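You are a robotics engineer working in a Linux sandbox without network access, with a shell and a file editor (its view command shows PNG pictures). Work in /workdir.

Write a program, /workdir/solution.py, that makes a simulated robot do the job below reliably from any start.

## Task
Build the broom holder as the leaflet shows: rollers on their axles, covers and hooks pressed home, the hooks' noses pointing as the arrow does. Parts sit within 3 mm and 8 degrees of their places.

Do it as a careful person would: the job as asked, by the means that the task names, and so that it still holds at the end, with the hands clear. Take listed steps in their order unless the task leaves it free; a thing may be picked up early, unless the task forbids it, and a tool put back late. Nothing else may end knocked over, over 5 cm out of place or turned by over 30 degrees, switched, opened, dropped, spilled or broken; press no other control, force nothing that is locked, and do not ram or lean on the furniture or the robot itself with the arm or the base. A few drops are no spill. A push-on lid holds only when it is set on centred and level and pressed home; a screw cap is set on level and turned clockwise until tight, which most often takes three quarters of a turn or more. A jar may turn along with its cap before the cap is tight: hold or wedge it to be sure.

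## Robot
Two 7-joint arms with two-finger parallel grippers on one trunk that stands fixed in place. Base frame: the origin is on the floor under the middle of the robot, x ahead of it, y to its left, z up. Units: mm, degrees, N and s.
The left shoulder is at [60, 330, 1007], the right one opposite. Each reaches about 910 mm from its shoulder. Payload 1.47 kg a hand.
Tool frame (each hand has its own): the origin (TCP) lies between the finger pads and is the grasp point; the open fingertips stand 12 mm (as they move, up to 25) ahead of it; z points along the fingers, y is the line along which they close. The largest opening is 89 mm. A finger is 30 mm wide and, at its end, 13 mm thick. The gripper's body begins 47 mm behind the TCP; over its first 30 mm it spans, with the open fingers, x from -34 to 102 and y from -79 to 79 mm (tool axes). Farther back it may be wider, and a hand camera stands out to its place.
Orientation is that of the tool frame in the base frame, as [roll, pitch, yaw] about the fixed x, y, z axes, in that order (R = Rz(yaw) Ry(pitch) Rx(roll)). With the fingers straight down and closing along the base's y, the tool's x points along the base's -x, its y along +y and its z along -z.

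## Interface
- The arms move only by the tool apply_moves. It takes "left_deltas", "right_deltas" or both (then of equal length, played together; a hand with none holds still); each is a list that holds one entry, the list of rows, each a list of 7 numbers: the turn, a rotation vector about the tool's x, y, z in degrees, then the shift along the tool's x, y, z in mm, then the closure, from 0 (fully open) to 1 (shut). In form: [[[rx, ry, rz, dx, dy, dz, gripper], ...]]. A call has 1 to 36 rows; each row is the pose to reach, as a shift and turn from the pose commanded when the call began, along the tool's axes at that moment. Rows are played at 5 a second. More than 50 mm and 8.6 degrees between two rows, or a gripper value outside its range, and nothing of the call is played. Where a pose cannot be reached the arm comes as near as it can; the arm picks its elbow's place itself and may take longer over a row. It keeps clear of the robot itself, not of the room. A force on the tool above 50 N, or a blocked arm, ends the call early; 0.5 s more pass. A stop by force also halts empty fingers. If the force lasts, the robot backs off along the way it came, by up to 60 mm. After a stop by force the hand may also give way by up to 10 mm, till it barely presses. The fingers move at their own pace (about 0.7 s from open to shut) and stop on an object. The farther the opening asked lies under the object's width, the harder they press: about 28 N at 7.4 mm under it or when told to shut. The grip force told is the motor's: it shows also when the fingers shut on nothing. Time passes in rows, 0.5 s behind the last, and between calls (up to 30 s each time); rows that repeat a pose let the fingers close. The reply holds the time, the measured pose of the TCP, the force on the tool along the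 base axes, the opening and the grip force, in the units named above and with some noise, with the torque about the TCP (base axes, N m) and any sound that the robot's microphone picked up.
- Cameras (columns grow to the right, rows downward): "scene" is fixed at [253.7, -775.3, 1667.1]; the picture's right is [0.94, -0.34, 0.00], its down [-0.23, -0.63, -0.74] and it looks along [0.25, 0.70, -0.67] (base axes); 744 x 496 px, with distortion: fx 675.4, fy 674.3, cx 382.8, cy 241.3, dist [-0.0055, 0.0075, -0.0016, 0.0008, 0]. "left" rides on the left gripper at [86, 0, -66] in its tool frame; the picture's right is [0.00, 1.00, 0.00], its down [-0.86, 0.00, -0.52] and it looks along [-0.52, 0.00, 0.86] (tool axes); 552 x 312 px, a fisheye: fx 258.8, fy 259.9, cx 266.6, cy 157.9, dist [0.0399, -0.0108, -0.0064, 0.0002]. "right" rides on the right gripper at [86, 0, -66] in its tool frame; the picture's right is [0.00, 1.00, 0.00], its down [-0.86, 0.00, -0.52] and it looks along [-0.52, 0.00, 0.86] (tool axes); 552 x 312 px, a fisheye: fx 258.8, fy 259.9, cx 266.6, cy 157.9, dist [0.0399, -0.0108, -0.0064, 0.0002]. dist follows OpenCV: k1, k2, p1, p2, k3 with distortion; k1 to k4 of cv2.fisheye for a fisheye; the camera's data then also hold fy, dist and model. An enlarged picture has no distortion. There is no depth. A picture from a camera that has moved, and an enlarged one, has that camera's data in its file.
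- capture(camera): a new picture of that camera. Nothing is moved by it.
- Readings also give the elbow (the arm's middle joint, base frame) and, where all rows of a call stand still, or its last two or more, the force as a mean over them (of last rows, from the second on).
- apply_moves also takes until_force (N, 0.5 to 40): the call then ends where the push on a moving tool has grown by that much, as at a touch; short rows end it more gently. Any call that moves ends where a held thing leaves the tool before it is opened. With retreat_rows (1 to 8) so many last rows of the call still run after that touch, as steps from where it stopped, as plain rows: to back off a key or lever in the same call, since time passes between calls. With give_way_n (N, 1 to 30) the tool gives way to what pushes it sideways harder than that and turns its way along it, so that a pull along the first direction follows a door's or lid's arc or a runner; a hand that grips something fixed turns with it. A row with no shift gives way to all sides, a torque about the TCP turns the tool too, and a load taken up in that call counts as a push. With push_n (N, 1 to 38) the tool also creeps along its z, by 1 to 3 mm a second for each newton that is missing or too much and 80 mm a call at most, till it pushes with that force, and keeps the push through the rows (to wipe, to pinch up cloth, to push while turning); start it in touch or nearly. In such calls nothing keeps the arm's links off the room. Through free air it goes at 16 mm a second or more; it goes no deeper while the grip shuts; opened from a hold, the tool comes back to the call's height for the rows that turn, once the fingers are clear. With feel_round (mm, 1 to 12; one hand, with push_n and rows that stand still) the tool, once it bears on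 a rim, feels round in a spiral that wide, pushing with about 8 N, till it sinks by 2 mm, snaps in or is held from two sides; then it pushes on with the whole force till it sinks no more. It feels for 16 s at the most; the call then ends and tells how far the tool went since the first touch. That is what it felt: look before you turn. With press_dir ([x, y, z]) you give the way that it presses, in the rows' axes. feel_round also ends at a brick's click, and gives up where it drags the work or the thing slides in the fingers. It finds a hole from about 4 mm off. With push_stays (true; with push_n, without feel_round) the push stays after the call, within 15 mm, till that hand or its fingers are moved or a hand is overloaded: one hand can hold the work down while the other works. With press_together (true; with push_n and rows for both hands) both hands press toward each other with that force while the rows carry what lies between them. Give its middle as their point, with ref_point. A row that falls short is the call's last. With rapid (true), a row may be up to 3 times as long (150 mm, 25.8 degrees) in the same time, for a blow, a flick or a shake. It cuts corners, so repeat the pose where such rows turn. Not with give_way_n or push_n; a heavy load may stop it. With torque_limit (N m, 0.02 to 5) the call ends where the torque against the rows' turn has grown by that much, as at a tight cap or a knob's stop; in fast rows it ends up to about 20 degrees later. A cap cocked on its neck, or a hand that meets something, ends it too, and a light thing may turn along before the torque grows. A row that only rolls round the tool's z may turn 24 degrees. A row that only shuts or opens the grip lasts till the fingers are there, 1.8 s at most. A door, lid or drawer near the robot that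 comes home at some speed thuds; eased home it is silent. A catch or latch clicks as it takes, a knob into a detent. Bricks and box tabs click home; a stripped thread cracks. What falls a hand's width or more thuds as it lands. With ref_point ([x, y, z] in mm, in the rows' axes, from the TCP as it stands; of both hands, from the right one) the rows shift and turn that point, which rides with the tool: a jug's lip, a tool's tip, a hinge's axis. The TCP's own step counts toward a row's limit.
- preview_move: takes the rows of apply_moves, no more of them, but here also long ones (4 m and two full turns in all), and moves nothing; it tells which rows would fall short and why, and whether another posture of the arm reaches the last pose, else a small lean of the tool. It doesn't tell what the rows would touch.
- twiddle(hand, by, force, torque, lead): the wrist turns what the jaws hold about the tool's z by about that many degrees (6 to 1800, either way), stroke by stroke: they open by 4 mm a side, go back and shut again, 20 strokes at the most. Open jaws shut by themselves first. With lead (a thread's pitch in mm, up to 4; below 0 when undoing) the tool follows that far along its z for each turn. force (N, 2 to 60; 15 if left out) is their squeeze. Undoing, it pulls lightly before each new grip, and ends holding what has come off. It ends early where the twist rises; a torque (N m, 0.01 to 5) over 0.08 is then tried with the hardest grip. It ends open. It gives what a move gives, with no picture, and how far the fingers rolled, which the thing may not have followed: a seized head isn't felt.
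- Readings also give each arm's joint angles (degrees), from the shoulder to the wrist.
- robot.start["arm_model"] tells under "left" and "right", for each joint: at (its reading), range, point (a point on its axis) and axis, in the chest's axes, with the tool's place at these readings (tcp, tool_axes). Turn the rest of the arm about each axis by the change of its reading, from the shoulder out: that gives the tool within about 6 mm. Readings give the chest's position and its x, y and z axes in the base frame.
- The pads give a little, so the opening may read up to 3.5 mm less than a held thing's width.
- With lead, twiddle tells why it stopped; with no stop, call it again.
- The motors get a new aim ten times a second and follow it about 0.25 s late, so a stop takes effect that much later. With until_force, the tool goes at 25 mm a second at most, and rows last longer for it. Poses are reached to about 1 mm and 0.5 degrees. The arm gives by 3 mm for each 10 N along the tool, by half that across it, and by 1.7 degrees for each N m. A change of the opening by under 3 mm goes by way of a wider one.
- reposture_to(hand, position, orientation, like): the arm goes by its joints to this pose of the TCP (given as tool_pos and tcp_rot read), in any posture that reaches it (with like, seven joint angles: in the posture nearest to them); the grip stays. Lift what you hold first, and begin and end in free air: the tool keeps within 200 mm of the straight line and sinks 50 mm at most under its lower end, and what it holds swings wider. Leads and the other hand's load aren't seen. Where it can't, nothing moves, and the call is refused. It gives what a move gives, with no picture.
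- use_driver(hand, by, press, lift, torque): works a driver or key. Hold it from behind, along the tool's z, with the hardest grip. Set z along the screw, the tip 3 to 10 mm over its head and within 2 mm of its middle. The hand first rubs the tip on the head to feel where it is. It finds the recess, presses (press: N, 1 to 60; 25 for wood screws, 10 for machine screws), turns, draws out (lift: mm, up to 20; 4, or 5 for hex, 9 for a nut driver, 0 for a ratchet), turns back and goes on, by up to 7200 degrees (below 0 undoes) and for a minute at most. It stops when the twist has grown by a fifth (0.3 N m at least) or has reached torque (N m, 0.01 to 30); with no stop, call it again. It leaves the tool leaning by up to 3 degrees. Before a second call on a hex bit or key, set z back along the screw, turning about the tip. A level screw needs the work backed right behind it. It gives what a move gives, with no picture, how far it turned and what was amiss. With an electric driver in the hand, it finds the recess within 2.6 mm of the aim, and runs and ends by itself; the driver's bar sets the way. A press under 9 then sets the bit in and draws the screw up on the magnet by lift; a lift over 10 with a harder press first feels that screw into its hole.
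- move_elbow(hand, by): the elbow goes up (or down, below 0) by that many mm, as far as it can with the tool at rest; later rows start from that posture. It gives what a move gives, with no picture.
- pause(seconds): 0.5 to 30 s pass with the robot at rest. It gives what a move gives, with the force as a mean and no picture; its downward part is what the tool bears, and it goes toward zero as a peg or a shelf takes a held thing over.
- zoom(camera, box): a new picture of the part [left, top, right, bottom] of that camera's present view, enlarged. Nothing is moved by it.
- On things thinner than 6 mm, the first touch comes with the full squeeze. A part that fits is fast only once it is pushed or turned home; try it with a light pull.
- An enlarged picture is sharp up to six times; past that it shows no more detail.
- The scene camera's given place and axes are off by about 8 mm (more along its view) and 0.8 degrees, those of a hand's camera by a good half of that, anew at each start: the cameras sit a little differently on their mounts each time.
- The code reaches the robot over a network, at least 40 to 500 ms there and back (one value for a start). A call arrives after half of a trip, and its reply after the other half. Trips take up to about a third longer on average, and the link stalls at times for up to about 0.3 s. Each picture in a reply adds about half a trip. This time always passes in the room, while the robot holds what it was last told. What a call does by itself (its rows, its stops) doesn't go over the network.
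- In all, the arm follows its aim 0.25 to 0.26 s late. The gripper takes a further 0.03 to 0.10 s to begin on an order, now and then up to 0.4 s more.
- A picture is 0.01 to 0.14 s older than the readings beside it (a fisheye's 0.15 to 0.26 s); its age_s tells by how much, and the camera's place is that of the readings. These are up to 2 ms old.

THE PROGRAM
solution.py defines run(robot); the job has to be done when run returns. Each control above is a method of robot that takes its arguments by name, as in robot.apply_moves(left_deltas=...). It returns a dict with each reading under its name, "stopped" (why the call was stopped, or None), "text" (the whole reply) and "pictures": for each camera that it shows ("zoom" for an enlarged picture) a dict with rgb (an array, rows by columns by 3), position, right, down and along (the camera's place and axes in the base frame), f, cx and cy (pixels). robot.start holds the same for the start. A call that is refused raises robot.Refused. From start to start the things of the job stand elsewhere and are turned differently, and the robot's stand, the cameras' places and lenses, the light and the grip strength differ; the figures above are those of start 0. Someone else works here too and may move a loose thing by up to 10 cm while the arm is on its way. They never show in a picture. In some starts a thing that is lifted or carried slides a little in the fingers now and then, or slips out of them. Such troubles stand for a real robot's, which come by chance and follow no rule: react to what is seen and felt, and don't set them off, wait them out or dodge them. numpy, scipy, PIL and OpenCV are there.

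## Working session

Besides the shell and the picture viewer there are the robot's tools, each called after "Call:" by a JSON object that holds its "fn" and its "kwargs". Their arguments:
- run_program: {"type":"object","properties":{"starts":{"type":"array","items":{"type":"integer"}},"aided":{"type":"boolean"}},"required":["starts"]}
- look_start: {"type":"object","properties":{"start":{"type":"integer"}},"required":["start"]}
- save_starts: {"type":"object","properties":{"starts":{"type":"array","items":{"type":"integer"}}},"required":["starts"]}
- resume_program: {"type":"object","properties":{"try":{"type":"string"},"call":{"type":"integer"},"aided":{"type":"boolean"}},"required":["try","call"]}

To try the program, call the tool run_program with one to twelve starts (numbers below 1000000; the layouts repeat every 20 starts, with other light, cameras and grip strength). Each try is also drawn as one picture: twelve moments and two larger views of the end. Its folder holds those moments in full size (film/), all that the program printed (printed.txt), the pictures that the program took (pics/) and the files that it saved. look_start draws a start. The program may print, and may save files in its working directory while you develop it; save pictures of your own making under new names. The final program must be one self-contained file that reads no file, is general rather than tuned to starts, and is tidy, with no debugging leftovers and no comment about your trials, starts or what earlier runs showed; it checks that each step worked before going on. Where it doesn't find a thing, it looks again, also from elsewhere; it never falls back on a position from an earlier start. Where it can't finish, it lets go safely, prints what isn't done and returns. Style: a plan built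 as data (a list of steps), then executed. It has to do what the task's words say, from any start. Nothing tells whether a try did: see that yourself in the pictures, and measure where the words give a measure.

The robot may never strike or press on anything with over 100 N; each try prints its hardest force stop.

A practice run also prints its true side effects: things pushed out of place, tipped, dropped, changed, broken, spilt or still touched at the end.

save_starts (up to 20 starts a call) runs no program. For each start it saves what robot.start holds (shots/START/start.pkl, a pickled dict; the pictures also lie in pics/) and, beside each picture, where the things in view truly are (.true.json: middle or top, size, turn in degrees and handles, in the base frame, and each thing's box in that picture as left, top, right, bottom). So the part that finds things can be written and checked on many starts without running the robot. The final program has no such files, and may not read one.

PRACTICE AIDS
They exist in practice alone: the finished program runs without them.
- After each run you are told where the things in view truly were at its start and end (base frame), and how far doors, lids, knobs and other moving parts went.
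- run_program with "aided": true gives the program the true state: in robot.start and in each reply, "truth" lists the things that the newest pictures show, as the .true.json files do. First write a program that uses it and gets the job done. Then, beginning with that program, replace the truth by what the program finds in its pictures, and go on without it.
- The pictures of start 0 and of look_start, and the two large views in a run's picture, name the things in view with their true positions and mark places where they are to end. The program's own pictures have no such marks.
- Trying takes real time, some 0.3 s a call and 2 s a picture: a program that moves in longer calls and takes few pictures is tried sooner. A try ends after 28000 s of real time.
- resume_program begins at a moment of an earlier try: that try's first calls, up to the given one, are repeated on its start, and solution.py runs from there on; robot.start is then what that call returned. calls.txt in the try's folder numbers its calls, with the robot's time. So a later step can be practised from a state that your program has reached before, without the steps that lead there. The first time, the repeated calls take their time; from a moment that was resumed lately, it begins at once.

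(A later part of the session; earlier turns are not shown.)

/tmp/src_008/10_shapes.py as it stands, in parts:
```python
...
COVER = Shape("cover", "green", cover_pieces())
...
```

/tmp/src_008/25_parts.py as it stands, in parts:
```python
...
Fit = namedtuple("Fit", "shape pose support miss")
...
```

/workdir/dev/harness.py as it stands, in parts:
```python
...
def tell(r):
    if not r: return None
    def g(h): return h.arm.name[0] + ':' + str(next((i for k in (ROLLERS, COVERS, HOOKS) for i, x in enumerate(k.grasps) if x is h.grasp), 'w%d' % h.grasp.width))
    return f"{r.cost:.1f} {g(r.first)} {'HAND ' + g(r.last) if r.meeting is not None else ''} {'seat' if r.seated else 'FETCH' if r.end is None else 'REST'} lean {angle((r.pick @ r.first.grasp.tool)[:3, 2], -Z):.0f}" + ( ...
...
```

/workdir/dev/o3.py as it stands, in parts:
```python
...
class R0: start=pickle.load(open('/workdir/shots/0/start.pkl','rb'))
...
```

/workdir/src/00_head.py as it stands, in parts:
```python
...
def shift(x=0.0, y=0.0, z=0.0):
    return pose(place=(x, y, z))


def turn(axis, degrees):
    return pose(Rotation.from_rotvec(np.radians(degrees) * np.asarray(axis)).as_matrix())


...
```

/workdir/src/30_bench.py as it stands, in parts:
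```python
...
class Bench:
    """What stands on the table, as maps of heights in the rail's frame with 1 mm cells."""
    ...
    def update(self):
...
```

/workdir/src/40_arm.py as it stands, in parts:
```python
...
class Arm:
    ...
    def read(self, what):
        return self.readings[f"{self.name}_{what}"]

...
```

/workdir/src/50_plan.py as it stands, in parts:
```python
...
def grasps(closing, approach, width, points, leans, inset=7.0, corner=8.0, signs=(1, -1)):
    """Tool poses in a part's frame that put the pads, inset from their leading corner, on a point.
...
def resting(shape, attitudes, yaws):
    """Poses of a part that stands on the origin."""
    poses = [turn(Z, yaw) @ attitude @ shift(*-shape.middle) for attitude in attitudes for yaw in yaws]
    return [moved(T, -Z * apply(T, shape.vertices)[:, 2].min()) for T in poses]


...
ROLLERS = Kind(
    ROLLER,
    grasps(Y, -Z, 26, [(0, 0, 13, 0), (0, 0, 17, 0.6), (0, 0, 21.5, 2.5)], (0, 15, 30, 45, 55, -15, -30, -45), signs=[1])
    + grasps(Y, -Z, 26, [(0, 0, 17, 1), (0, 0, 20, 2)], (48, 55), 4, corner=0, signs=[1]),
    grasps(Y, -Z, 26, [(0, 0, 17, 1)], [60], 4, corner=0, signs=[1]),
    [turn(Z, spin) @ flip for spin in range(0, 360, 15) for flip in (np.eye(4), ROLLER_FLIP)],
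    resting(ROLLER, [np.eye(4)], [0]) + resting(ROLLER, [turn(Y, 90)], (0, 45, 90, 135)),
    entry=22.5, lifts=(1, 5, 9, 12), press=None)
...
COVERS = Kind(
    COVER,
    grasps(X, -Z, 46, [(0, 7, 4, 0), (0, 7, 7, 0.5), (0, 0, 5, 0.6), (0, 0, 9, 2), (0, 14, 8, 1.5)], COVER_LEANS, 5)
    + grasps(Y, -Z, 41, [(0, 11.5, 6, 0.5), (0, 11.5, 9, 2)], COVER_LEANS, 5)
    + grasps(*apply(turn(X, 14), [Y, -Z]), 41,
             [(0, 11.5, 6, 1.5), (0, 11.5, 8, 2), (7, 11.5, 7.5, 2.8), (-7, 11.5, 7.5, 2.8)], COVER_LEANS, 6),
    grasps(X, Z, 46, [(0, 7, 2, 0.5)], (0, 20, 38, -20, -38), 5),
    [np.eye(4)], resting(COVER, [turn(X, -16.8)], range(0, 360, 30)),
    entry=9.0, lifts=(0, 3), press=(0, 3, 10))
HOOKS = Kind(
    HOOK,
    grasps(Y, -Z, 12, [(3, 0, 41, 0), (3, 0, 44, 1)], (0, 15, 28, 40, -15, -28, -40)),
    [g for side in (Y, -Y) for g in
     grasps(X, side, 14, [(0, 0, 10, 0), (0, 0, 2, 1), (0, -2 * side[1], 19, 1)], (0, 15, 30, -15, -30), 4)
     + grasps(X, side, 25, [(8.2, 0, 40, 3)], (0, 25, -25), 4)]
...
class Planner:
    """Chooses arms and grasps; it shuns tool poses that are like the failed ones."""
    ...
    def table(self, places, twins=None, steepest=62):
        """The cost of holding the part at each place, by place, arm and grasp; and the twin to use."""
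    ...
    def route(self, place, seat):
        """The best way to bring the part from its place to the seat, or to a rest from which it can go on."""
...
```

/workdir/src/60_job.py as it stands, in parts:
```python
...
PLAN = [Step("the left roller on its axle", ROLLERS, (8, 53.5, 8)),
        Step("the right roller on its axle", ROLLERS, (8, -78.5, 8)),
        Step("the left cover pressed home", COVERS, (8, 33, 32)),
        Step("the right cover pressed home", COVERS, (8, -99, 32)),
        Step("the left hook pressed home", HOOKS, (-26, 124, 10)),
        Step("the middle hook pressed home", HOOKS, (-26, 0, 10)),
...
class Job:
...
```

```bash
cd /workdir && cat src/60_job.py
```

```text
# ---------------------------------------------------------------- the job

Step = namedtuple("Step", "what kind seat")
PLAN = [Step("the left roller on its axle", ROLLERS, (8, 53.5, 8)),
        Step("the right roller on its axle", ROLLERS, (8, -78.5, 8)),
        Step("the left cover pressed home", COVERS, (8, 33, 32)),
        Step("the right cover pressed home", COVERS, (8, -99, 32)),
        Step("the left hook pressed home", HOOKS, (-26, 124, 10)),
        Step("the middle hook pressed home", HOOKS, (-26, 0, 10)),
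        Step("the right hook pressed home", HOOKS, (-26, -124, 10))]

# Yaw (to the arm's own side), lean, distance and sideways offset of the views that calibrate a camera.
RAIL_VIEWS = [(-30, 10, 280, 30), (-100, 25, 250, 0), (-60, 35, 200, 0), (-20, 35, 230, -30),
              (20, 15, 260, 60), (55, 35, 250, 50)]
ATTEMPTS = 5
Failures = namedtuple("Failures", "spots tools")    # where picks have been tried, and how


def middle_of(fit):
    return apply(fit.pose, fit.shape.middle)


def around(point, reach):
    """The region above the table round a point of the rail's frame."""
    return np.clip([point - [reach, reach, 99], point + [reach, reach, 99]], *SEARCHED)


class Job:
    def __init__(self, robot):
        readings = dict(robot.start, lenses=robot.start["pictures"])
        self.arms = left, right = [Arm(robot, readings, name) for name in ("left", "right")]
        left.other, right.other = right, left
        self.bench, self.chance = None, np.random.default_rng(0)

    # ------------------------------------------------------------ moving

    def travel(self, arm, target, opening=None):
        """Takes a hand to a pose, above the things on the table and round the other arm."""
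        boxes = np.concatenate([hand_boxes(*sorted((arm.opening, arm.opening if opening is None else opening))),
                                arm.boxes[-1:]])
        points, best = box_skin(boxes, 16), (-np.inf, None)
        for back, aside in ((0, 0), (50, 0), (90, 50), (110, 130), (110, 220)):
            way = arm.way(*[moved(T @ shift(z=-back), aside * arm.side * Y) for T in (arm.tool, target)], 12)
            if self.bench:
                heights = way[:, 2, 3] + np.maximum(18 - self.bench.room(self.bench.wide, way, points), 0)
                heights = maximum_filter1d(heights, 5) if np.any(heights > way[:, 2, 3]) else heights
                way[:, 2, 3] = np.minimum(np.maximum.accumulate(heights), np.maximum.accumulate(heights[::-1])[::-1])
            gap = arm.gap(way[::2], boxes).min()
            if gap > best[0]:
                best = (gap, way)
            if gap > 22:
                break
        way = best[1]
        waypoints = [T for T in (way[0], *way[3:-1:3], way[-1]) if min(arm.miss(T), np.abs(T - target).max() * 99) > 2]
        stopped = arm.play(waypoints + [target], opening)
        self.check_load(arm)
        if stopped or arm.miss(target) > 8:
            note("travel fell short", arm.name, arm.miss(target), stopped, best[0])  #dev
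            raise Setback(f"the {arm.name} hand does not get through")
        arm.raise_elbow()

    def park(self, arm):
        if not arm.parked:
            self.travel(arm, arm.parking, None if arm.load else FULL_OPENING)
            arm.unwind()

    @staticmethod
    def check_load(arm):
        if arm.load and arm.opening < 3:
            arm.load = None
            raise Setback("the part is not in the fingers")

    # ------------------------------------------------------------ looking

    def overview(self, arm, centre, offsets):
        """Wide pictures of the table from above its near edge."""
        self.park(arm.other)
        views = []
        for y in offsets:
            self.travel(arm, arm.aimed(centre + [0, y * arm.side, 0], 420, 0, 42, 15), FULL_OPENING)
            views.append(arm.look())
        return views

    def calibrate(self, arm, guess):
        """Finds the rail's marks from several sides, and with them the camera's place on the hand."""
        self.park(arm.other)
        views, sightings, rail = [], [], guess
        for yaw, lean, distance, aside in RAIL_VIEWS:
            point = guess[:3, 3] + [0, aside * arm.side, 16]
            tools = np.array([arm.aimed(point, distance, yaw * arm.side, lean + more) for more in (0, -12, 12, 24)])
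            usable = np.flatnonzero(np.isfinite(arm.effort(tools, 66)))
            if not len(usable):
                continue
            self.travel(arm, tools[usable[0]], FULL_OPENING)
            views.append(arm.look(guess[:3, 3] + 16 * Z, 140))
            if len(views) == 1:
                guess = rail = max((guess, guess @ turn(Z, 180)),
                                   key=lambda T: sum(s.score for s in sight_marks(views[0], T, 16)))
            sightings += sight_marks(views[-1], rail, (16, 10, 10, 4, 4, 4)[len(views) - 1])
            if len(sightings) >= 4:
                rail, arm.mount, _ = fit_rail(sightings, guess, CAMERA_MOUNT, RAIL_SLACK, MOUNT_SLACK)
        sightings = [s for view in views for s in sight_marks(view, rail, 2)]
        if len(sightings) < 20:
            arm.mount = CAMERA_MOUNT
            raise Setback("the rail's marks are not found")
        rail, arm.mount, _ = fit_rail(sightings, guess, CAMERA_MOUNT, RAIL_SLACK, MOUNT_SLACK)
        return rail, sightings

    def find_rail(self, centre):
        views = self.overview(self.arms[1], centre, (140, 0))
        guess, match = rough_rail(views, centre[2])
        if match < 0.5:
            raise Setback("the rail is not found")
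        self.bench = Bench(guess)
        (first, second), sightings = zip(*[self.calibrate(arm, guess) for arm in self.arms[::-1]])
        rail = first @ nudge(step_of(inv(first) @ second) / 2)
        for arm, seen in zip(self.arms[::-1], sightings):
            _, arm.mount, misses = fit_rail(seen, rail, CAMERA_MOUNT, [0.1, 0.1, 0.1, 0.03, 0.03, 0.1], MOUNT_SLACK)
            note("mount", arm.name, step_of(inv(CAMERA_MOUNT) @ arm.mount), len(seen), np.percentile(misses, [50, 90]))  #dev
        self.bench = Bench(rail)
        note("rail", step_of(rail))  #dev

    def survey(self):
        """Finds where loose parts lie; no two surveys look from quite the same places."""
        centre = apply(self.bench.rail, [-40, 0, 0]) + np.r_[self.chance.uniform(-20, 20, 2), 0]
        views = [view for arm in sorted(self.arms, key=lambda arm: arm.parked)
                 for view in self.overview(arm, centre, (70, 230, 390))]
        self.bench.note_loose(views, SEARCHED, 3)
        note("survey", [(c, [(*p.round()[:2], int(a)) for p, a in self.bench.spots(c)]) for c in LEVELS])  #dev

    def views_of(self, arm, points, count, radius, earlier=()):
        """Pictures of the points from directions that differ from each other and from the earlier views."""
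        middle, other = points.mean(0), arm.other
        tools = np.array([arm.aimed(middle, distance, arm.bearing(middle) + yaw, lean, up, aside)
                          for distance, yaw, lean, (up, aside) in itertools.product(
                              (200, 260, 330), range(-120, 121, 30), (-20, 0, 20, 40, 55),
                              ((5, 0), (14, -30), (14, 30), (20, 0)))])
        cost, boxes = arm.effort(tools), hand_boxes(FULL_OPENING, FULL_OPENING)
        tools, cost = tools[np.isfinite(cost)], cost[np.isfinite(cost)]
        usable = (self.bench.room(self.bench.wide, tools, box_skin(boxes, 16)) > 18) & (arm.gap(tools, boxes) > 32)
        tools, cost = tools[usable], cost[usable]
        if not len(tools):
            return []
        eyes = (tools @ arm.mount)[:, :3, 3]
        local, screen = apply(inv(other.tool), points), hand_boxes(other.opening, other.opening)
        hidden = [np.mean(boxes_hide(screen, apply(inv(other.tool), eye), local) | self.bench.hides(eye, points))
                  for eye in eyes]
        cost = cost / 2 + 6 * np.array(hidden) + np.linalg.norm(eyes - middle, axis=1) / 120
        cost += self.chance.uniform(0, 0.2, len(cost))
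        views = []
        for _ in range(count):
            spread = np.min([np.full(len(eyes), 60.0)] + [angle(eyes - middle, view.pose[:3, 3] - middle)
                                                          for view in (*earlier, *views)], 0)
            turning = np.degrees(Rotation.from_matrix(inv(arm.tool)[:3, :3] @ tools[:, :3, :3]).magnitude())
            best = np.argmin(cost - spread / 12 + turning / 120)
            cost[best] = np.inf
            with contextlib.suppress(Setback):
                self.travel(arm, tools[best], FULL_OPENING)
                views.append(arm.look(middle, radius))
        return views

    def nearest(self, point, preference):
        """The arm that is best placed to look at a point, with the other one out of its way."""
        arm = min(self.arms, key=lambda a: np.linalg.norm(a.shoulder - point) + preference * a.parked)
        self.park(arm.other)
        return arm

    def identify(self, shape, views, point):
        """The best fit of a part that lies near a point."""
        bench = self.bench
        masks = [soft_mask(view, shape.colour, point) for view in views]
        ground = point[2] - bench.height_over(bench.kit, apply(inv(bench.rail), point))
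        starts = guesses(shape, views, masks, point, ground, 20 if shape is HOOK else 10)
        if shape.round:
            starts += [moved(T, apply(starts[0], shape.middle) - apply(T, shape.middle)) for T in ROLLERS.rests]
        elif shape is COVER:
            starts += [T @ shift(z=5) @ turn(Y, 180) @ shift(z=-5) for T in starts]

        def merit(fit):
            sunk = -bench.height_over(bench.floor, apply(inv(bench.rail) @ fit.pose, shape.vertices)).min()
            return fit.support - np.clip((sunk - 3) / 15, 0, 0.4) - 0.12 * (shape is COVER and fit.pose[2, 2] < 0)

        return max((refine(shape, T, views, bench) for T in starts), key=merit)

    def examine(self, shape, spot):
        """Looks closely at a spot of the rail's frame; gives the part that lies there, if any."""
        bench, point = self.bench, apply(self.bench.rail, spot)
        arm, views, fit = self.nearest(point, 60), [], None
        for count in (3, 2):
            views += self.views_of(arm, point + 12 * np.vstack([X, Y, -X, -Y]), count, 65, views)
            bench.note_loose(views, around(spot, 55), 2)
            near = [p for p, _ in bench.spots(shape.colour) if np.linalg.norm((p - spot)[:2]) < 45]
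            if not near:
                return None
            point = apply(bench.rail, min(near, key=lambda p: np.linalg.norm(p - spot)))
            fit = self.identify(shape, views, point)
            note("examine", shape.name, point, show(fit), truth(fit))  #dev
            keep("examine", views, fit)  #dev
            if fit.support > 0.72:
                break
        if fit.support < 0.55:
            return None
        bench.note_loose(views, around(apply(inv(bench.rail), middle_of(fit)), 45), 2, [fit])
        return fit

    def measure_load(self, arm):
        """Finds how the part sits in the fingers, with both hands' cameras."""
        shape, place = arm.load.shape, arm.tool @ arm.load.pose
        views = [arm.look(apply(place, shape.middle), 45)]
        views += self.views_of(arm.other, apply(place, shape.skin[::40]), 2, 60, views)
        self.check_load(arm)
        frame = pose(arm.tool[:3, :3], apply(place, shape.middle))
        fit = refine(shape, place, views, self.bench, (6, 2, 6, 5, 15, 5), frame, (6, 4, 3, 2, 1.2, 1.2))
        note("load", len(views), show(fit), "change", step_of(inv(frame) @ fit.pose @ inv(place) @ frame), truth(fit))  #dev
        keep("load", views, fit)  #dev
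        if fit.support < 0.5:
            raise Setback("the part is not seen well in the fingers")
        arm.load = fit._replace(pose=inv(arm.tool) @ fit.pose)

    # ------------------------------------------------------------ handling

    def take(self, arm, fit, grasp, way):
        """Comes in along a direction, makes sure that the part is still there, and grips it."""
        self.travel(arm, moved(fit.pose @ grasp.tool, -42 * way), grasp.width + grasp.spare)
        view = arm.look(middle_of(fit), 45)
        again = refine(fit.shape, fit.pose, [view], self.bench, (0.4, 0.4, 0.4, 0.4, 0.4, 0.4), reaches=(3, 2, 1.2))
        note("take", show(again), "moved", apart(fit.shape, fit.pose, again.pose))  #dev
        keep("take", [view], again)  #dev
        if again.support < 0.4:
            raise Setback("the part is no longer where it was")
        tool = again.pose @ grasp.tool
        arm.settle(moved(tool, -26 * way))
        if not arm.play([tool], pace=5, until_force=6) and arm.miss(tool) > 1.2:
            arm.play([tool], until_force=6)
        if arm.miss(tool) > 3.5:
            arm.play([moved(tool, -42 * way)], pace=15)
            raise Setback("the fingers meet something")
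        arm.grip(0)
        arm.load = again._replace(pose=inv(arm.tool) @ again.pose)
        arm.load.pose[1, 3] = inv(grasp.tool)[1, 3]
        note("gripped", arm.opening, grasp.width)  #dev
        if not -5 < arm.opening - grasp.width < 3:
            arm.load = None
            arm.grip(min(grasp.width + SPARE + 6, FULL_OPENING))
            arm.play([moved(tool, -42 * way)], pace=15)
            raise Setback("the fingers do not close on the part as they should")

    def release(self, arm, way):
        """Opens the fingers a little and draws them off the part."""
        arm.grip(arm.opening + SPARE)
        arm.load = None
        arm.play([moved(arm.tool, -40 * way)], pace=15)

    def hand_over(self, giver, meeting, grasp):
        self.travel(giver, meeting @ inv(giver.load.pose))
        self.measure_load(giver)
        fit = giver.load._replace(pose=giver.tool @ giver.load.pose)
        self.take(giver.other, fit, grasp, (fit.pose @ grasp.tool)[:3, 2])
        self.release(giver, giver.tool[:3, 2])
        self.check_load(giver.other)
        self.park(giver)

    def lay_down(self, arm, tool):
        """Lowers the hand to a pose at which the part meets the board, and lets go."""
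        self.travel(arm, moved(tool, 20 * Z))
        arm.play([moved(tool, -6 * Z)], pace=3, until_force=3)
        left = arm.load._replace(pose=arm.tool @ arm.load.pose)
        self.release(arm, way_in(arm.tool))
        self.bench.note_part(left)

    def set_aside(self, arm):
        """Puts what the hand holds on a free place of the board, leaning as it is or upright."""
        width, tools, spare = round(arm.opening), [], []
        points = np.vstack([apply(arm.load.pose, arm.load.shape.vertices), *hand_skin(width, SPARE)])
        for attitude in (pose(arm.tool[:3, :3]), leaning(0, 0)):
            part = apply(attitude @ arm.load.pose, arm.load.shape.vertices)
            lowest = min(part[:, 2].min(), apply(attitude, points[len(part):])[:, 2].min() - 1.5)
            for place, yaw in itertools.product(self.bench.free_places(), range(0, 360, 20)):
                tools.append(place @ turn(Z, yaw) @ shift(*-part.mean(0)[:2], -lowest) @ attitude)
                spare.append(part[:, 2].min() - lowest + (attitude[2, 2] == -1))
        tools = np.array(tools)
        cost = np.minimum(arm.effort(tools), 50) + np.minimum(risk(self.bench, shift(z=3) @ tools, width), 20) + spare
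        self.lay_down(arm, tools[cost.argmin()])

    def put_in(self, arm, kind, seat, end):
        """Lines the part up over its seat, lowers it to end and lets go; tells whether it snapped home."""
        up, snapped = seat[:3, 2], False

        def on_rim():
            return (arm.tool @ arm.load.pose - seat)[:3, 3] @ up > kind.entry - 1.8

        entry = moved(end, up * (kind.entry - (end - seat)[:3, 3] @ up))
        for attempt in range(3):
            self.travel(arm, moved(entry, 12 * up) @ inv(arm.load.pose))
            self.measure_load(arm)
            grip = inv(arm.load.pose)
            grip = shift(*DEV.get('miss', (0, 0))) @ grip  #dev
            arm.settle(moved(entry, 3 * up) @ grip, 1.0)
            arm.play([moved(end, -2 * up) @ grip], pace=2.5, until_force=8)
            self.check_load(arm)
            note("put_in", (arm.tool @ arm.load.pose - seat)[:3, 3])  #dev
            if on_rim():
                snapped = arm.feel_round(-up, 12)
                note("felt", snapped, (arm.tool @ arm.load.pose - seat)[:3, 3])  #dev
            if snapped or not on_rim():
                break
            arm.play([moved(arm.tool, 12 * up)], pace=5)
        else:
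            raise Setback("the part does not go in")
        for force in (14, 22, 30) if kind.press else ():
            snapped = snapped or arm.push(-10 * up, force)
        note("pushed", snapped, (arm.tool @ arm.load.pose - seat)[:3, 3], arm.read("force"))  #dev
        self.release(arm, way_in(arm.tool))
        return snapped

    def press_home(self, kind, seat):
        """Presses on the part with the corner of the shut fingers; tells whether it snapped home."""
        point = apply(seat, kind.press)
        tools = np.array([moved(T, point - apply(T, [-13.5, 0, fingertips(0)])) for T in
                          [leaning(yaw, lean) for yaw in range(-90, 91, 30) for lean in (12, 25, 38)]])
        if kind is HOOKS:
            tools = tools[tools[:, :3, 0] @ seat[:3, 0] > 0.7]
        cost = np.array([arm.effort(tools) + arm.parked for arm in self.arms])
        a, i = np.unravel_index((cost + risk(self.bench, tools, 0, 0)).argmin(), cost.shape)
        arm, tool = self.arms[a], tools[i]
        self.park(arm.other)
        self.travel(arm, moved(tool, 25 * Z), 0)
        arm.settle(moved(tool, 14 * Z))
        snapped = arm.push(-26 * Z, 22) or arm.push(-12 * Z, 36)
        note("pressed", snapped, (arm.tool - tool)[:3, 3], arm.read("force"))  #dev
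        arm.play([moved(tool, 25 * Z)], pace=15)
        return snapped

    def check_seat(self, kind, seat):
        """The part as it is seen on its seat."""
        point = apply(seat, kind.shape.middle)
        views = self.views_of(self.nearest(point, 100), apply(seat, kind.shape.skin[::40]), 3, 60)
        fit = refine(kind.shape, moved(seat, Z), views, self.bench, (3, 3, 8, 10, 10, 10), reaches=(6, 4, 3, 2, 1.2, 1.2))
        note("seat", show(fit), step_of(inv(seat) @ fit.pose), truth(fit))  #dev
        keep("seat", views, fit)  #dev
        return fit

    # ------------------------------------------------------------ one step of the plan

    def find_part(self, kind, seat, failures):
        """A loose part of a kind and the route for it; places and grasps that have failed come last."""
        bench, goal = self.bench, apply(inv(self.bench.rail), seat[:3, 3])

        def rank(entry):
            spot, area = entry
            small = area < (1400 if kind is COVERS else 350)
            failed = sum(np.linalg.norm((place - spot)[:2]) < 30 for place in failures.spots)
            return 900 * small + 500 * failed - spot[1] * np.sign(goal[1] + 1)

        for spot, _ in sorted(bench.spots(kind.shape.colour), key=rank)[:3]:
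            fit = self.examine(kind.shape, spot)
            route = fit and Planner(bench, self.arms, kind, failures.tools).best(fit.pose, seat)
            note("route", tell(route))  #dev
            failures.spots.append(spot)
            if route:
                return fit, route
            if fit:
                bench.note_part(fit)
        raise Setback(f"no {kind.shape.name} is found that can be picked")

    def bring(self, kind, seat, failures):
        """Takes a loose part to its seat, if need be by way of a rest on the board."""
        for _ in range(3):
            fit, route = self.find_part(kind, seat, failures)
            arm, grasp = route.first
            failures.tools.append(route.pick @ grasp.tool)
            self.park(arm.other)
            self.take(arm, fit._replace(pose=route.pick), grasp, way_in(route.pick @ grasp.tool))
            arm.play([moved(arm.tool, 30 * Z)], pace=15)
            self.check_load(arm)
            if route.meeting is not None:
                self.hand_over(arm, route.meeting, route.last.grasp)
            if route.seated:
                return self.put_in(route.last.arm, kind, seat, route.end)
            if route.end is None:
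                self.set_aside(arm)
            else:
                self.lay_down(arm, route.end @ inv(arm.load.pose))
        raise Setback("the part does not come to lie well")

    def clear_hands(self):
        """Sets down what the hands hold and takes them out of the way."""
        for arm in sorted(self.arms, key=lambda arm: bool(arm.load)):
            if not arm.parked:
                arm.play([moved(arm.tool, 35 * Z) @ shift(z=-15)], pace=15)
            if arm.load and arm.opening > 3:
                self.set_aside(arm)
            arm.load = None
            self.park(arm)

    def secure(self, kind, seat, snapped):
        """Checks the part that has been let go on its seat, and presses it until it is home."""
        for _ in range(3):
            fit = self.check_seat(kind, seat)
            if fit.support < 0.5:
                if snapped:
                    return
                raise Setback("the part is not on its seat")
            step = step_of(inv(seat) @ fit.pose)
            offset = np.linalg.norm(middle_of(fit) - apply(seat, kind.shape.middle))
            if offset < 2.2 and np.linalg.norm(step[3:5]) < 5 and (snapped or not kind.press):
                return
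            if not kind.press:
                raise Setback("the part does not sit right")
            snapped = self.press_home(kind, seat) or snapped or offset < 1.2
        if not snapped:
            raise Setback("the part does not snap home")

    def carry_out(self, step):
        """Does one step of the plan and tells whether it is seen to be done."""
        kind, bench = step.kind, self.bench
        seat, failures, placed = bench.rail @ shift(*step.seat), Failures([], []), None
        for attempt in range(ATTEMPTS):
            try:
                if attempt:
                    self.clear_hands()
                if placed is None:
                    if attempt:
                        self.survey()
                    placed = self.bring(kind, seat, failures)
                snapped, placed = placed, placed or None
                self.secure(kind, seat, snapped)
                bench.mounted.append(Fit(kind.shape, seat, 1, 0))
                bench.update()
                return True
            except Setback as setback:
                note("SETBACK", setback)  #dev
                print(f"{step.what}: {setback}")
        return False


def run(robot):
    job = Job(robot)
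    job.find_rail(np.array([640.0, 0, 762]))
    job.survey()
    for step in PLAN:
        note("=====", step.what)  #dev
        if not job.carry_out(step):
            print("not done:", step.what)
            break
    job.clear_hands()
```

```bash
cd /workdir && ls dev && cat dev/harness.py dev/o3.py dev/t_route.py build.sh dev/lg.sh
```

```text
ba1.py
ba2.py
ba3.py
base.py
cal006.pkl
e1.py
e2.py
e3.py
e4.py
e5.py
f0
f9
fits0.pkl
fits9.pkl
harness.py
kin.py
lg.sh
o2.py
o3.py
off.py
t_arm.py
t_carve.py
t_parts.py
t_plan.py
t_post.py
t_rail.py
t_rail2.py
t_route.py
t_shape.py
t_why.py


import pickle, time, traceback
np.set_printoptions(suppress=True, precision=1, linewidth=250, legacy='1.25')
DEV = {}
_log = open('log.txt', 'w'); _state = {'n': 0, 'truth': [], 'k': 0, 't0': time.time()}
def note(*a): print('#', *[round(x, 2) if isinstance(x, float) else x for x in a], file=_log, flush=True)
def show(f): return f"sup {f.support:.2f} miss {f.miss:.2f} at {middle_of(f)} tilt {angle(f.pose[:3,2],Z):.0f}"
def truth(f):
    T = [t for t in _state['truth'] if t['name'].split()[-1] == f.shape.name]
    if not T: return ''
    t = min(T, key=lambda t: np.linalg.norm(middle_of(f) - t['centre']))
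    return f"| err {middle_of(f) - t['centre']} true tilt {t['tilt']}"
def tell(r):
    if not r: return None
    def g(h): return h.arm.name[0] + ':' + str(next((i for k in (ROLLERS, COVERS, HOOKS) for i, x in enumerate(k.grasps) if x is h.grasp), 'w%d' % h.grasp.width))
    return f"{r.cost:.1f} {g(r.first)} {'HAND ' + g(r.last) if r.meeting is not None else ''} {'seat' if r.seated else 'FETCH' if r.end is None else 'REST'} lean {angle((r.pick @ r.first.grasp.tool)[:3, 2], -Z):.0f}" + (f"/{angle((r.end @ r.last.grasp.tool)[:3, 2], -Z):.0f} z {r.end[2, 3]:.0f}" if r.end is not None else '')
def keep(name, views, fit):
    _state['k'] += 1; ims = []
    for v in views:
        c3 = middle_of(fit); c = v.project(c3); k = 150 / (45 * v.scale(c3))
        M = np.array([[k, 0, 150 - k * c[0]], [0, k, 150 - k * c[1]]]); im = cv2.warpAffine(np.ascontiguousarray(v.rgb[..., ::-1]), M, (300, 300))
        P, _ = outline(fit.shape.pieces, lambda p: v.project(apply(fit.pose, p)), 1.5 * v.scale(c3)); P = apply(fit.pose, P)
        for q, h in zip(v.project(P) @ M[:, :2].T + M[:, 2], v.hides(P) | _state['job'].bench.hides(v.pose[:3, 3], P)):
            cv2.circle(im, tuple(int(a) for a in np.round(q * 8)), 6, (255, 255, 0) if h else (255, 0, 255), -1, cv2.LINE_AA, 3)
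        ims.append(im)
    cv2.imwrite(f"k{_state['k']:03d}_{name}.jpg", np.hstack(ims))
    b = _state['job'].bench
    pickle.dump(dict(name=name, shape=fit.shape.name, pose=fit.pose, rail=b.rail, loose=b.loose, mounted=[(m.shape.name, m.pose) for m in b.mounted], truth=_state['truth'],
                     views=[dict(call=v.call, f=v.f, centre=v.centre, hands=v.hands, mount=v.arm.mount) for v in views]), open(f"k{_state['k']:03d}_{name}.pkl", 'wb'))
    note('kept', _state['k'])
_View_init = View.__init__
def _vi(s, *a): _View_init(s, *a); s.call = _state['n']
View.__init__ = _vi
_Job_init = Job.__init__
def _ji(s, *a): _Job_init(s, *a); _state['job'] = s
Job.__init__ = _ji
class _Spy:
    def __init__(s, r): s._r = r; s.start = r.start; s.Refused = r.Refused
    def __getattr__(s, name):
        def call(**kw):
            r = getattr(s._r, name)(**kw); _state['n'] += 1
            if r.get('truth') and name in ('zoom', 'capture'): _state['truth'] = r['truth']
            h = 'left' if 'left_deltas' in kw else 'right' if 'right_deltas' in kw else kw.get('hand')
            if h and name != 'zoom':
                rows = kw.get(h + '_deltas', [[]])[0]
                extra = [l for l in r['text'].split('\n') if l and not l.startswith(('left_', 'right_', 'chest', 'clock', 'left joints', 'right joints'))]
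                print(_state['n'], f"{time.time()-_state['t0']:.0f}s", name[:5], h[0], len(rows), {k: v for k, v in kw.items() if 'deltas' not in k} or '', 'p', r[h + '_tool_pos'], 'F', r[h + '_force'], 'w', r[h + '_grip_width'], 'q', [round(a) for a in r[h + '_joint angles']], *[e[:170] for e in extra], file=_log, flush=True)
            return r
        return call
_run = run
def run(robot):
    try: _run(_Spy(robot))
    except Exception:
        note(traceback.format_exc()); print('FAILED', traceback.format_exc()[-300:])
exec(open('/workdir/dev/o2.py').read())
SH={'roller':ROLLER,'cover':COVER,'hook':HOOK}; KD={'roller':ROLLERS,'cover':COVERS,'hook':HOOKS}
class R0: start=pickle.load(open('/workdir/shots/0/start.pkl','rb'))
H=open('/workdir/dev/harness.py').read(); exec(H[H.index('def tell'):H.index('def keep')])
def kept(path,raw=True):
    d=pickle.load(open(path,'rb')); run=os.path.dirname(path)
    calls=[int(l.split()[0]) for l in open(run+'/calls.txt') if 'zoom' in l]; pics=sorted(glob.glob(run+'/pics/*zoom.png'),key=lambda f:int(os.path.basename(f).split('_')[0])); M=dict(zip(calls,pics))
    V=[]
    for v in d['views']:
        j=json.load(open(M[v['call']][:-3]+'json')); a=FakeArm('x'); a.mount=v['mount']
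        w=View(dict(rgb=cv2.imread(M[v['call']])[...,::-1].copy(),f=v['f'],cx=j['cx'] if raw else v['centre'][0],cy=j['cy'] if raw else v['centre'][1]),a,v['hands']); V.append(w)
    B=Bench(d['rail']); B.loose=d['loose']; B.mounted=[Fit(SH[n],p,1,0) for n,p in d['mounted']]; B.update()
    f=Fit(SH[d['shape']],d['pose'],1,0); T=[t for t in d['truth'] if t['name'].split()[-1]==d['shape']]
    t=min(T,key=lambda t:np.linalg.norm(middle_of(f)-t['centre'])) if T else None
    return f,V,B,t,d
exec(open('/workdir/dev/o2.py').read())
st=pickle.load(open('/workdir/shots/0/start.pkl','rb'))
class R: start=st
job=Job(R); cal=pickle.load(open('/workdir/dev/cal006.pkl','rb')); F=pickle.load(open('/workdir/dev/f0','rb'))+pickle.load(open('/workdir/dev/f9','rb'))
K={'roller':ROLLERS,'cover':COVERS,'hook':HOOKS}
print({k:len(v.grasps) for k,v in K.items()})
H=open('/workdir/dev/harness.py').read(); exec(H[H.index('def tell'):H.index('def keep')])
for s in [int(a) for a in sys.argv[1:]]:
    B=Bench(cal[s,'left'][0]); fs=sorted([f for f in F if f[0]==s],key=lambda f:(list(K).index(f[1]),-f[3][1,3]))
    for i,(f,step) in enumerate(zip(fs,PLAN)):
        B.loose['green']=np.vstack([np.zeros((0,3))]+[apply(inv(B.rail)@g[3],K[g[1]].shape.skin) for g in fs[i+1:]]); B.update()
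        seat=B.rail@shift(*step.seat); t=time.time(); r=Planner(B,job.arms,step.kind,[]).best(f[3],seat)
        print(s,f[1],apply(inv(B.rail)@f[3],step.kind.shape.middle).round(),f[5]['tilt'],tell(r),round(time.time()-t,1))
        B.mounted.append(Fit(step.kind.shape,seat,1,0))
#!/bin/bash
# build.sh dev | final
cd /workdir
if [ "$1" = final ]; then cat src/*.py | grep -v '#dev$' > solution.py; else cat src/*.py dev/harness.py $2 > solution.py; fi
python -m py_compile solution.py && wc -l solution.py
#!/bin/bash
# lg.sh run from-pattern [lines]
grep -v "^# kept\|^# register" runs/$1/log.txt | sed -n "/$2/,\$p" | head -${3:-70} | sed -E "s/^([0-9]+) [0-9]+s apply/\1/; s/ q \[[^]]*\]//; s/\{'until_force': ([0-9]+)\}/uf\1/; s/, / /g" | cut -c1-${4:-200}
```

```bash
cd /workdir && grep -h -i "heard" runs/010_start17/*.txt | cut -c1-400 | head -8; ls runs/010_start18 | head -60; ls /tmp/*.py 2>/dev/null
```

```text
157 382s apply l 11 {'until_force': 16} p [598.1, 107.8, 815.7] F [-2.9, 3.9, 9.4] w 45.9 q [-3, 41, 38, 93, -39, 64, -41] heard: snap
202 535s apply l 10 {'until_force': 16} p [598.5, -29.3, 822.2] F [-2.3, 3.5, 10.8] w 45.8 q [26, 43, 10, 80, -8, 56, 128] heard: snap
264 739s apply r 10 {'until_force': 16} p [566.6, 193.3, 835.2] F [-2.5, -1.2, 12.5] w 12.5 q [-112, -51, 155, 76, -5, 39, 58] heard: snap
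328 933s apply r 10 {'until_force': 16} p [565.7, 70.5, 831.9] F [-1.3, -3.3, 8.6] w 12.4 q [37, 36, 6, 93, -22, 43, 59] heard: snap
390 1122s apply l 11 {'until_force': 16} p [568.8, -56.0, 831.2] F [-3.0, 2.3, 10.8] w 12.4 q [21, 37, 23, 94, -33, 46, -118] heard: snap
calls.txt
film
film.png
k001_examine.jpg
k001_examine.pkl
k002_take.jpg
k002_take.pkl
k003_load.jpg
k003_load.pkl
k004_seat.jpg
k004_seat.pkl
k005_examine.jpg
k005_examine.pkl
k006_take.jpg
k006_take.pkl
k007_load.jpg
k007_load.pkl
k008_seat.jpg
k008_seat.pkl
k009_examine.jpg
k009_examine.pkl
k010_take.jpg
k010_take.pkl
k011_load.jpg
k011_load.pkl
k012_seat.jpg
k012_seat.pkl
k013_seat.jpg
k013_seat.pkl
k014_examine.jpg
k014_examine.pkl
k015_take.jpg
k015_take.pkl
k016_load.jpg
k016_load.pkl
k017_seat.jpg
k017_seat.pkl
k018_seat.jpg
k018_seat.pkl
k019_examine.jpg
k019_examine.pkl
k020_take.jpg
k020_take.pkl
k021_load.jpg
k021_load.pkl
k022_take.jpg
k022_take.pkl
k023_load.jpg
k023_load.pkl
k024_seat.jpg
k024_seat.pkl
k025_seat.jpg
k025_seat.pkl
k026_examine.jpg
k026_examine.pkl
k027_take.jpg
k027_take.pkl
k028_examine.jpg
k028_examine.pkl
k029_take.jpg
/tmp/k1.py
/tmp/v1.py
/tmp/v2.py
/tmp/v3.py
/tmp/v4.py
/tmp/v5.py
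/tmp/v6.py
/tmp/v7.py
/tmp/w.py
```

```bash
cd /workdir && python - <<'EOF'
import re
p='src/50_plan.py'; s=open(p).read()
s=s.replace("""    grasps(Y, -Z, 26, [(0, 0, 17, 1)], [60], 4, corner=0, signs=[1]),
""","""    grasps(Y, -Z, 26, [(0, 0, 17, 1)], [60], 4, corner=0, signs=[1])
    + grasps(Y, X, 26, [(0, 0, 11, 1)], (0, 25, 45, -25), 5, signs=[1]),
""")
s=s.replace("""    grasps(X, Z, 46, [(0, 7, 2, 0.5)], (0, 20, 38, -20, -38), 5),
    [np.eye(4)], resting(COVER, [turn(X, -16.8)], range(0, 360, 30)),
""","""    grasps(X, Z, 46, [(0, 7, 2, 0.5)], (0, 20, 38, 50, -20, -38, -50), 5)
    + grasps(X, Y, 46, [(0, 5, 5, 0.5)], (0, 20, 40, -20, -40), 6),
    [np.eye(4)], resting(COVER, [turn(X, -16.8), turn(X, -90)], range(0, 360, 30)),
""")
open(p,'w').write(s)
EOF
cat > dev/t_any.py <<'EOF'
exec(open('/workdir/dev/o3.py').read())
job=Job(R0)
cases={'rl':(ROLLERS,turn(Y,90),range(0,180,30),0),'cf':(COVERS,turn(X,180),range(0,360,60),2),'ce':(COVERS,turn(X,-90),range(0,360,60),2),
 'cs':(COVERS,turn(Y,90),range(0,360,60),2),'cn':(COVERS,turn(X,-16.8),range(0,360,60),2),'hs':(HOOKS,turn(X,92.3),range(0,360,60),5),'hb':(HOOKS,turn(Y,-93),range(0,360,60),5)}
for name in sys.argv[2:]:
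    kind,att,yaws,si=cases[name]
    for rx,ry in eval(sys.argv[1]):
        B=Bench(shift(rx,ry,762)); B.mounted=[Fit(s.kind.shape,B.rail@shift(*s.seat),1,0) for s in PLAN[:si]]; B.update()
        seat=B.rail@shift(*PLAN[si].seat)
        for T in resting(kind.shape,[att],yaws):
            t=time.time(); r=Planner(B,job.arms,kind,[]).route(B.rail@shift(-100,60)@T,seat)
            print(name,rx,ry,tell(r) if np.isfinite(r.cost) else None,round(time.time()-t,1),flush=True)
EOF
(python dev/t_any.py "[(590,0),(740,100)]" rl cf > /tmp/a.txt &  python dev/t_any.py "[(590,0),(740,100)]" ce cs hb > /tmp/b.txt; wait); cat /tmp/a.txt /tmp/b.txt
```

```text
rl 590 0 11.1 l:29  REST lean 0/0 z 775 3.5
rl 590 0 7.8 l:25  seat lean 35/55 z 782 2.1
rl 590 0 7.2 l:25  seat lean 35/55 z 782 1.9
rl 590 0 7.1 l:25  seat lean 35/55 z 782 1.9
rl 590 0 9.5 r:25  REST lean 35/55 z 762 2.9
rl 590 0 9.7 r:25  REST lean 35/55 z 762 2.7
rl 740 100 11.1 l:29  REST lean 0/0 z 775 1.9
rl 740 100 8.6 l:25  seat lean 35/55 z 782 1.9
rl 740 100 7.0 l:25  seat lean 35/55 z 782 2.1
rl 740 100 7.0 l:25  seat lean 35/55 z 782 2.1
rl 740 100 8.9 l:25  seat lean 35/55 z 782 2.0
rl 740 100 11.1 l:29  REST lean 0/0 z 775 2.0
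cf 590 0 None 22.6
cf 590 0 None 10.1
cf 590 0 None 9.0
cf 590 0 None 8.3
cf 590 0 None 9.7
cf 590 0 None 10.6
cf 740 100 None 7.6
cf 740 100 None 8.0
cf 740 100 None 7.8
cf 740 100 None 8.2
cf 740 100 None 7.8
cf 740 100 None 7.4
ce 590 0 8.2 l:173  REST lean 0/0 z 794 20.1
ce 590 0 4.8 r:48  seat lean 52/38 z 797 8.4
ce 590 0 7.3 l:41  REST lean 52/21 z 771 10.0
ce 590 0 8.1 l:55  REST lean 52/21 z 771 11.0
ce 590 0 8.6 r:55  seat lean 52/38 z 797 8.6
ce 590 0 8.7 r:168  REST lean 0/0 z 794 9.8
ce 740 100 10.3 l:55  REST lean 52/21 z 771 6.1
ce 740 100 17.7 l:173  REST lean 0/0 z 794 4.9
ce 740 100 17.4 l:174  REST lean 20/20 z 794 6.5
ce 740 100 10.7 r:55  REST lean 52/21 z 771 7.0
ce 740 100 17.9 l:169  REST lean 20/20 z 794 7.4
ce 740 100 17.5 l:169  REST lean 20/20 z 794 7.4
cs 590 0 None 0.1
cs 590 0 None 0.1
cs 590 0 7.9 r:76  seat lean 52/38 z 797 12.3
cs 590 0 10.7 r:111  REST lean 52/38 z 771 11.3
cs 590 0 9.8 l:111  REST lean 52/38 z 771 11.3
cs 590 0 9.8 r:125  REST lean 52/38 z 771 10.5
cs 740 100 None 0.0
cs 740 100 None 0.0
cs 740 100 15.4 l:111  REST lean 52/38 z 771 7.2
cs 740 100 14.1 r:111  REST lean 52/38 z 771 7.2
cs 740 100 14.8 l:111  REST lean 52/38 z 771 6.7
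cs 740 100 None 0.0
hb 590 0 5.6 l:109 HAND r:14 seat lean 3/0 z 772 8.7
hb 590 0 5.5 l:106 HAND r:14 seat lean 3/0 z 772 5.0
hb 590 0 5.3 l:106 HAND r:14 seat lean 3/0 z 772 5.2
hb 590 0 5.3 l:106 HAND r:14 seat lean 3/0 z 772 5.1
hb 590 0 5.6 l:106 HAND r:14 seat lean 3/0 z 772 4.9
hb 590 0 5.6 l:109 HAND r:14 seat lean 3/0 z 772 4.9
hb 740 100 None 3.8
hb 740 100 None 3.6
hb 740 100 None 3.5
hb 740 100 None 3.8
hb 740 100 None 3.6
hb 740 100 None 3.3
```

```bash
cd /workdir && cat > /tmp/d1.py <<'EOF'
exec(open('/workdir/dev/o3.py').read())
job=Job(R0); kind=COVERS
B=Bench(shift(590,0,762)); P=Planner(B,job.arms,kind,[])
for T in resting(COVER,[turn(X,180)],(0,90,180,270)):
    c,_=P.table([B.rail@shift(-100,60)@T]); print(c[0].min(0)[kind.seating:])
print()
for att in (turn(X,-90),turn(X,90),turn(X,-75),turn(X,-65)):
    c,_=P.table([B.rail@shift(-100,y)@T for y in (0,100) for T in resting(COVER,[att],range(0,360,30))]); print(c.min((0,1))[kind.seating:])
EOF
python /tmp/d1.py
```

```text
[1.02  inf  inf  inf  inf  inf  inf 1.05  inf  inf  inf  inf  inf  inf  inf  inf  inf  inf  inf  inf  inf  inf  inf  inf]
[1.46  inf  inf  inf  inf  inf  inf 0.    inf  inf  inf  inf  inf  inf  inf  inf  inf  inf  inf  inf  inf  inf  inf  inf]
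[1.04  inf  inf  inf  inf  inf  inf 1.02  inf  inf  inf  inf  inf  inf  inf  inf  inf  inf  inf  inf  inf  inf  inf  inf]
[0.    inf  inf  inf  inf  inf  inf 1.49  inf  inf  inf  inf  inf  inf  inf  inf  inf  inf  inf  inf  inf  inf  inf  inf]

[ inf  inf  inf  inf  inf 2.11 1.44  inf  inf  inf 0.55  inf  inf  inf 0.   0.27 1.39 0.13 0.54 0.   0.29 1.4  0.13 0.55]
[inf inf inf inf inf inf inf inf inf inf inf inf inf inf inf inf inf inf inf inf inf inf inf inf]
[ inf  inf  inf  inf  inf  inf 2.29  inf  inf  inf  inf  inf  inf  inf 0.14 1.15 2.23 0.01 0.21 0.07 0.01 0.6  0.41 2.08]
[ inf  inf  inf  inf  inf  inf  inf  inf  inf  inf  inf  inf  inf  inf 0.64 1.67  inf 0.01 0.07 0.21 0.01 0.14 0.78  inf]
```

```bash
cd /workdir && python - <<'EOF'
p='src/50_plan.py'; s=open(p).read()
s=s.replace("""    grasps(X, Z, 46, [(0, 7, 2, 0.5)], (0, 20, 38, 50, -20, -38, -50), 5)
    + grasps(X, Y, 46, [(0, 5, 5, 0.5)], (0, 20, 40, -20, -40), 6),
    [np.eye(4)], resting(COVER, [turn(X, -16.8), turn(X, -90)], range(0, 360, 30)),
""","""    grasps(X, Z, 46, [(0, 10, -1, 1)], (36, 50, -36, -50), 5) + grasps(X, Y, 46, [(0, 5, 5, 0.5)], (0, 25, -25), 6),
    [np.eye(4)], resting(COVER, [turn(X, -16.8), turn(X, -90)], range(0, 360, 30)),
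""")
open(p,'w').write(s)
EOF
(python dev/t_any.py "[(590,0),(690,100)]" cf > /tmp/a.txt &  python dev/t_any.py "[(740,100),(740,-80)]" hs cn > /tmp/b.txt; wait); cat /tmp/a.txt /tmp/b.txt
```

```text
cf 590 0 22.2 l:159  REST lean 50/40 z 794 16.1
cf 590 0 12.2 r:159  REST lean 50/40 z 794 6.6
cf 590 0 20.1 l:159  REST lean 50/40 z 794 6.4
cf 590 0 21.0 l:159  REST lean 50/40 z 794 9.0
cf 590 0 14.5 r:159  REST lean 50/40 z 794 9.3
cf 590 0 None 7.3
cf 690 100 17.3 l:160 HAND r:87 seat lean 36/38 z 797 6.6
cf 690 100 20.7 r:159  REST lean 50/40 z 794 7.3
cf 690 100 21.2 l:158 HAND r:111 seat lean 36/40 z 797 6.6
cf 690 100 17.6 l:160 HAND r:87 seat lean 36/38 z 797 6.6
cf 690 100 None 6.7
cf 690 100 18.4 l:160 HAND r:87 seat lean 36/38 z 797 5.5
hs 740 100 5.4 l:79 HAND r:17 seat lean 2/40 z 772 6.7
hs 740 100 5.3 l:79 HAND r:17 seat lean 2/40 z 772 3.2
hs 740 100 5.3 l:79 HAND r:17 seat lean 2/40 z 772 3.2
hs 740 100 5.8 l:79 HAND r:17 seat lean 2/40 z 772 3.1
hs 740 100 7.7 l:64 HAND r:17 seat lean 2/40 z 772 3.5
hs 740 100 6.6 l:79 HAND r:17 seat lean 2/40 z 772 2.1
hs 740 -80 6.1 l:80 HAND r:16 seat lean 13/28 z 772 2.3
hs 740 -80 6.0 l:80 HAND r:16 seat lean 13/28 z 772 2.8
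hs 740 -80 6.2 l:80 HAND r:16 seat lean 13/28 z 772 2.4
hs 740 -80 7.5 l:79 HAND r:16 seat lean 2/28 z 772 3.3
hs 740 -80 8.1 l:75 HAND r:23 seat lean 17/28 z 772 3.8
hs 740 -80 7.0 l:79 HAND r:16 seat lean 2/28 z 772 3.9
cn 740 100 5.4 l:12  seat lean 42/25 z 794 14.9
cn 740 100 6.1 l:135  seat lean 25/28 z 794 4.0
cn 740 100 7.3 l:39  REST lean 5/5 z 771 5.9
cn 740 100 5.9 l:12  seat lean 42/25 z 794 4.5
cn 740 100 6.6 l:135  seat lean 25/28 z 794 4.1
cn 740 100 5.9 l:135  seat lean 25/28 z 794 4.4
cn 740 -80 6.3 r:135  seat lean 25/28 z 794 3.6
cn 740 -80 6.6 r:135  seat lean 25/28 z 794 5.6
cn 740 -80 6.8 r:135  seat lean 25/28 z 794 4.0
cn 740 -80 9.9 r:46  REST lean 5/5 z 771 4.6
cn 740 -80 9.3 r:2  REST lean 8/8 z 771 5.7
cn 740 -80 7.2 r:135  seat lean 25/28 z 794 5.0
```

```bash
cd /workdir && grep -n "^# examine hook\|^# kept\|^# route" runs/010_start18/log.txt | sed -n '30,90p' | cut -c1-170
```

```text
286:# kept 24
299:# kept 25
306:# examine hook [ 583.6 -138.2  771.2] sup 0.90 miss 0.20 at [ 588.8 -140.5  769.5] tilt 91 | err [-0.2 -0.5  0.5] true tilt 92
307:# kept 26
308:# route 6.5 l:82 HAND r:17 seat lean 16/40 z 772
312:# kept 27
340:# examine hook [620.9  30.7 773. ] sup 0.89 miss 0.23 at [623.9  36.6 769.7] tilt 92 | err [-0.1 -0.4  0.7] true tilt 92
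341:# kept 28
342:# route 10.6 l:w14  FETCH lean 0
346:# kept 29
361:# examine hook [ 598.7 -200.9  770.6] sup 0.92 miss 0.18 at [ 596.8 -206.3  769.6] tilt 92 | err [-0.2 -0.3  0.6] true tilt 92
362:# kept 30
363:# route 7.6 r:79 HAND l:14 seat lean 3/0 z 772
366:# kept 31
377:# kept 32
385:# examine hook [595.4  38.3 768.3] sup 0.82 miss 0.18 at [594.8  42.1 768.8] tilt 91 | err [-0.2  0.1 -0.2] true tilt 92
386:# kept 33
387:# route 4.3 l:79 HAND r:16 seat lean 1/28 z 772
390:# kept 34
404:# kept 35
407:# kept 36
424:# kept 37
442:# kept 38
462:# examine hook [701.5  -1.7 782.7] sup 0.83 miss 0.28 at [700.5  -1.5 776.8] tilt 68 | err [-0.5 -0.5  0.8] true tilt 68
463:# kept 39
464:# route None
```

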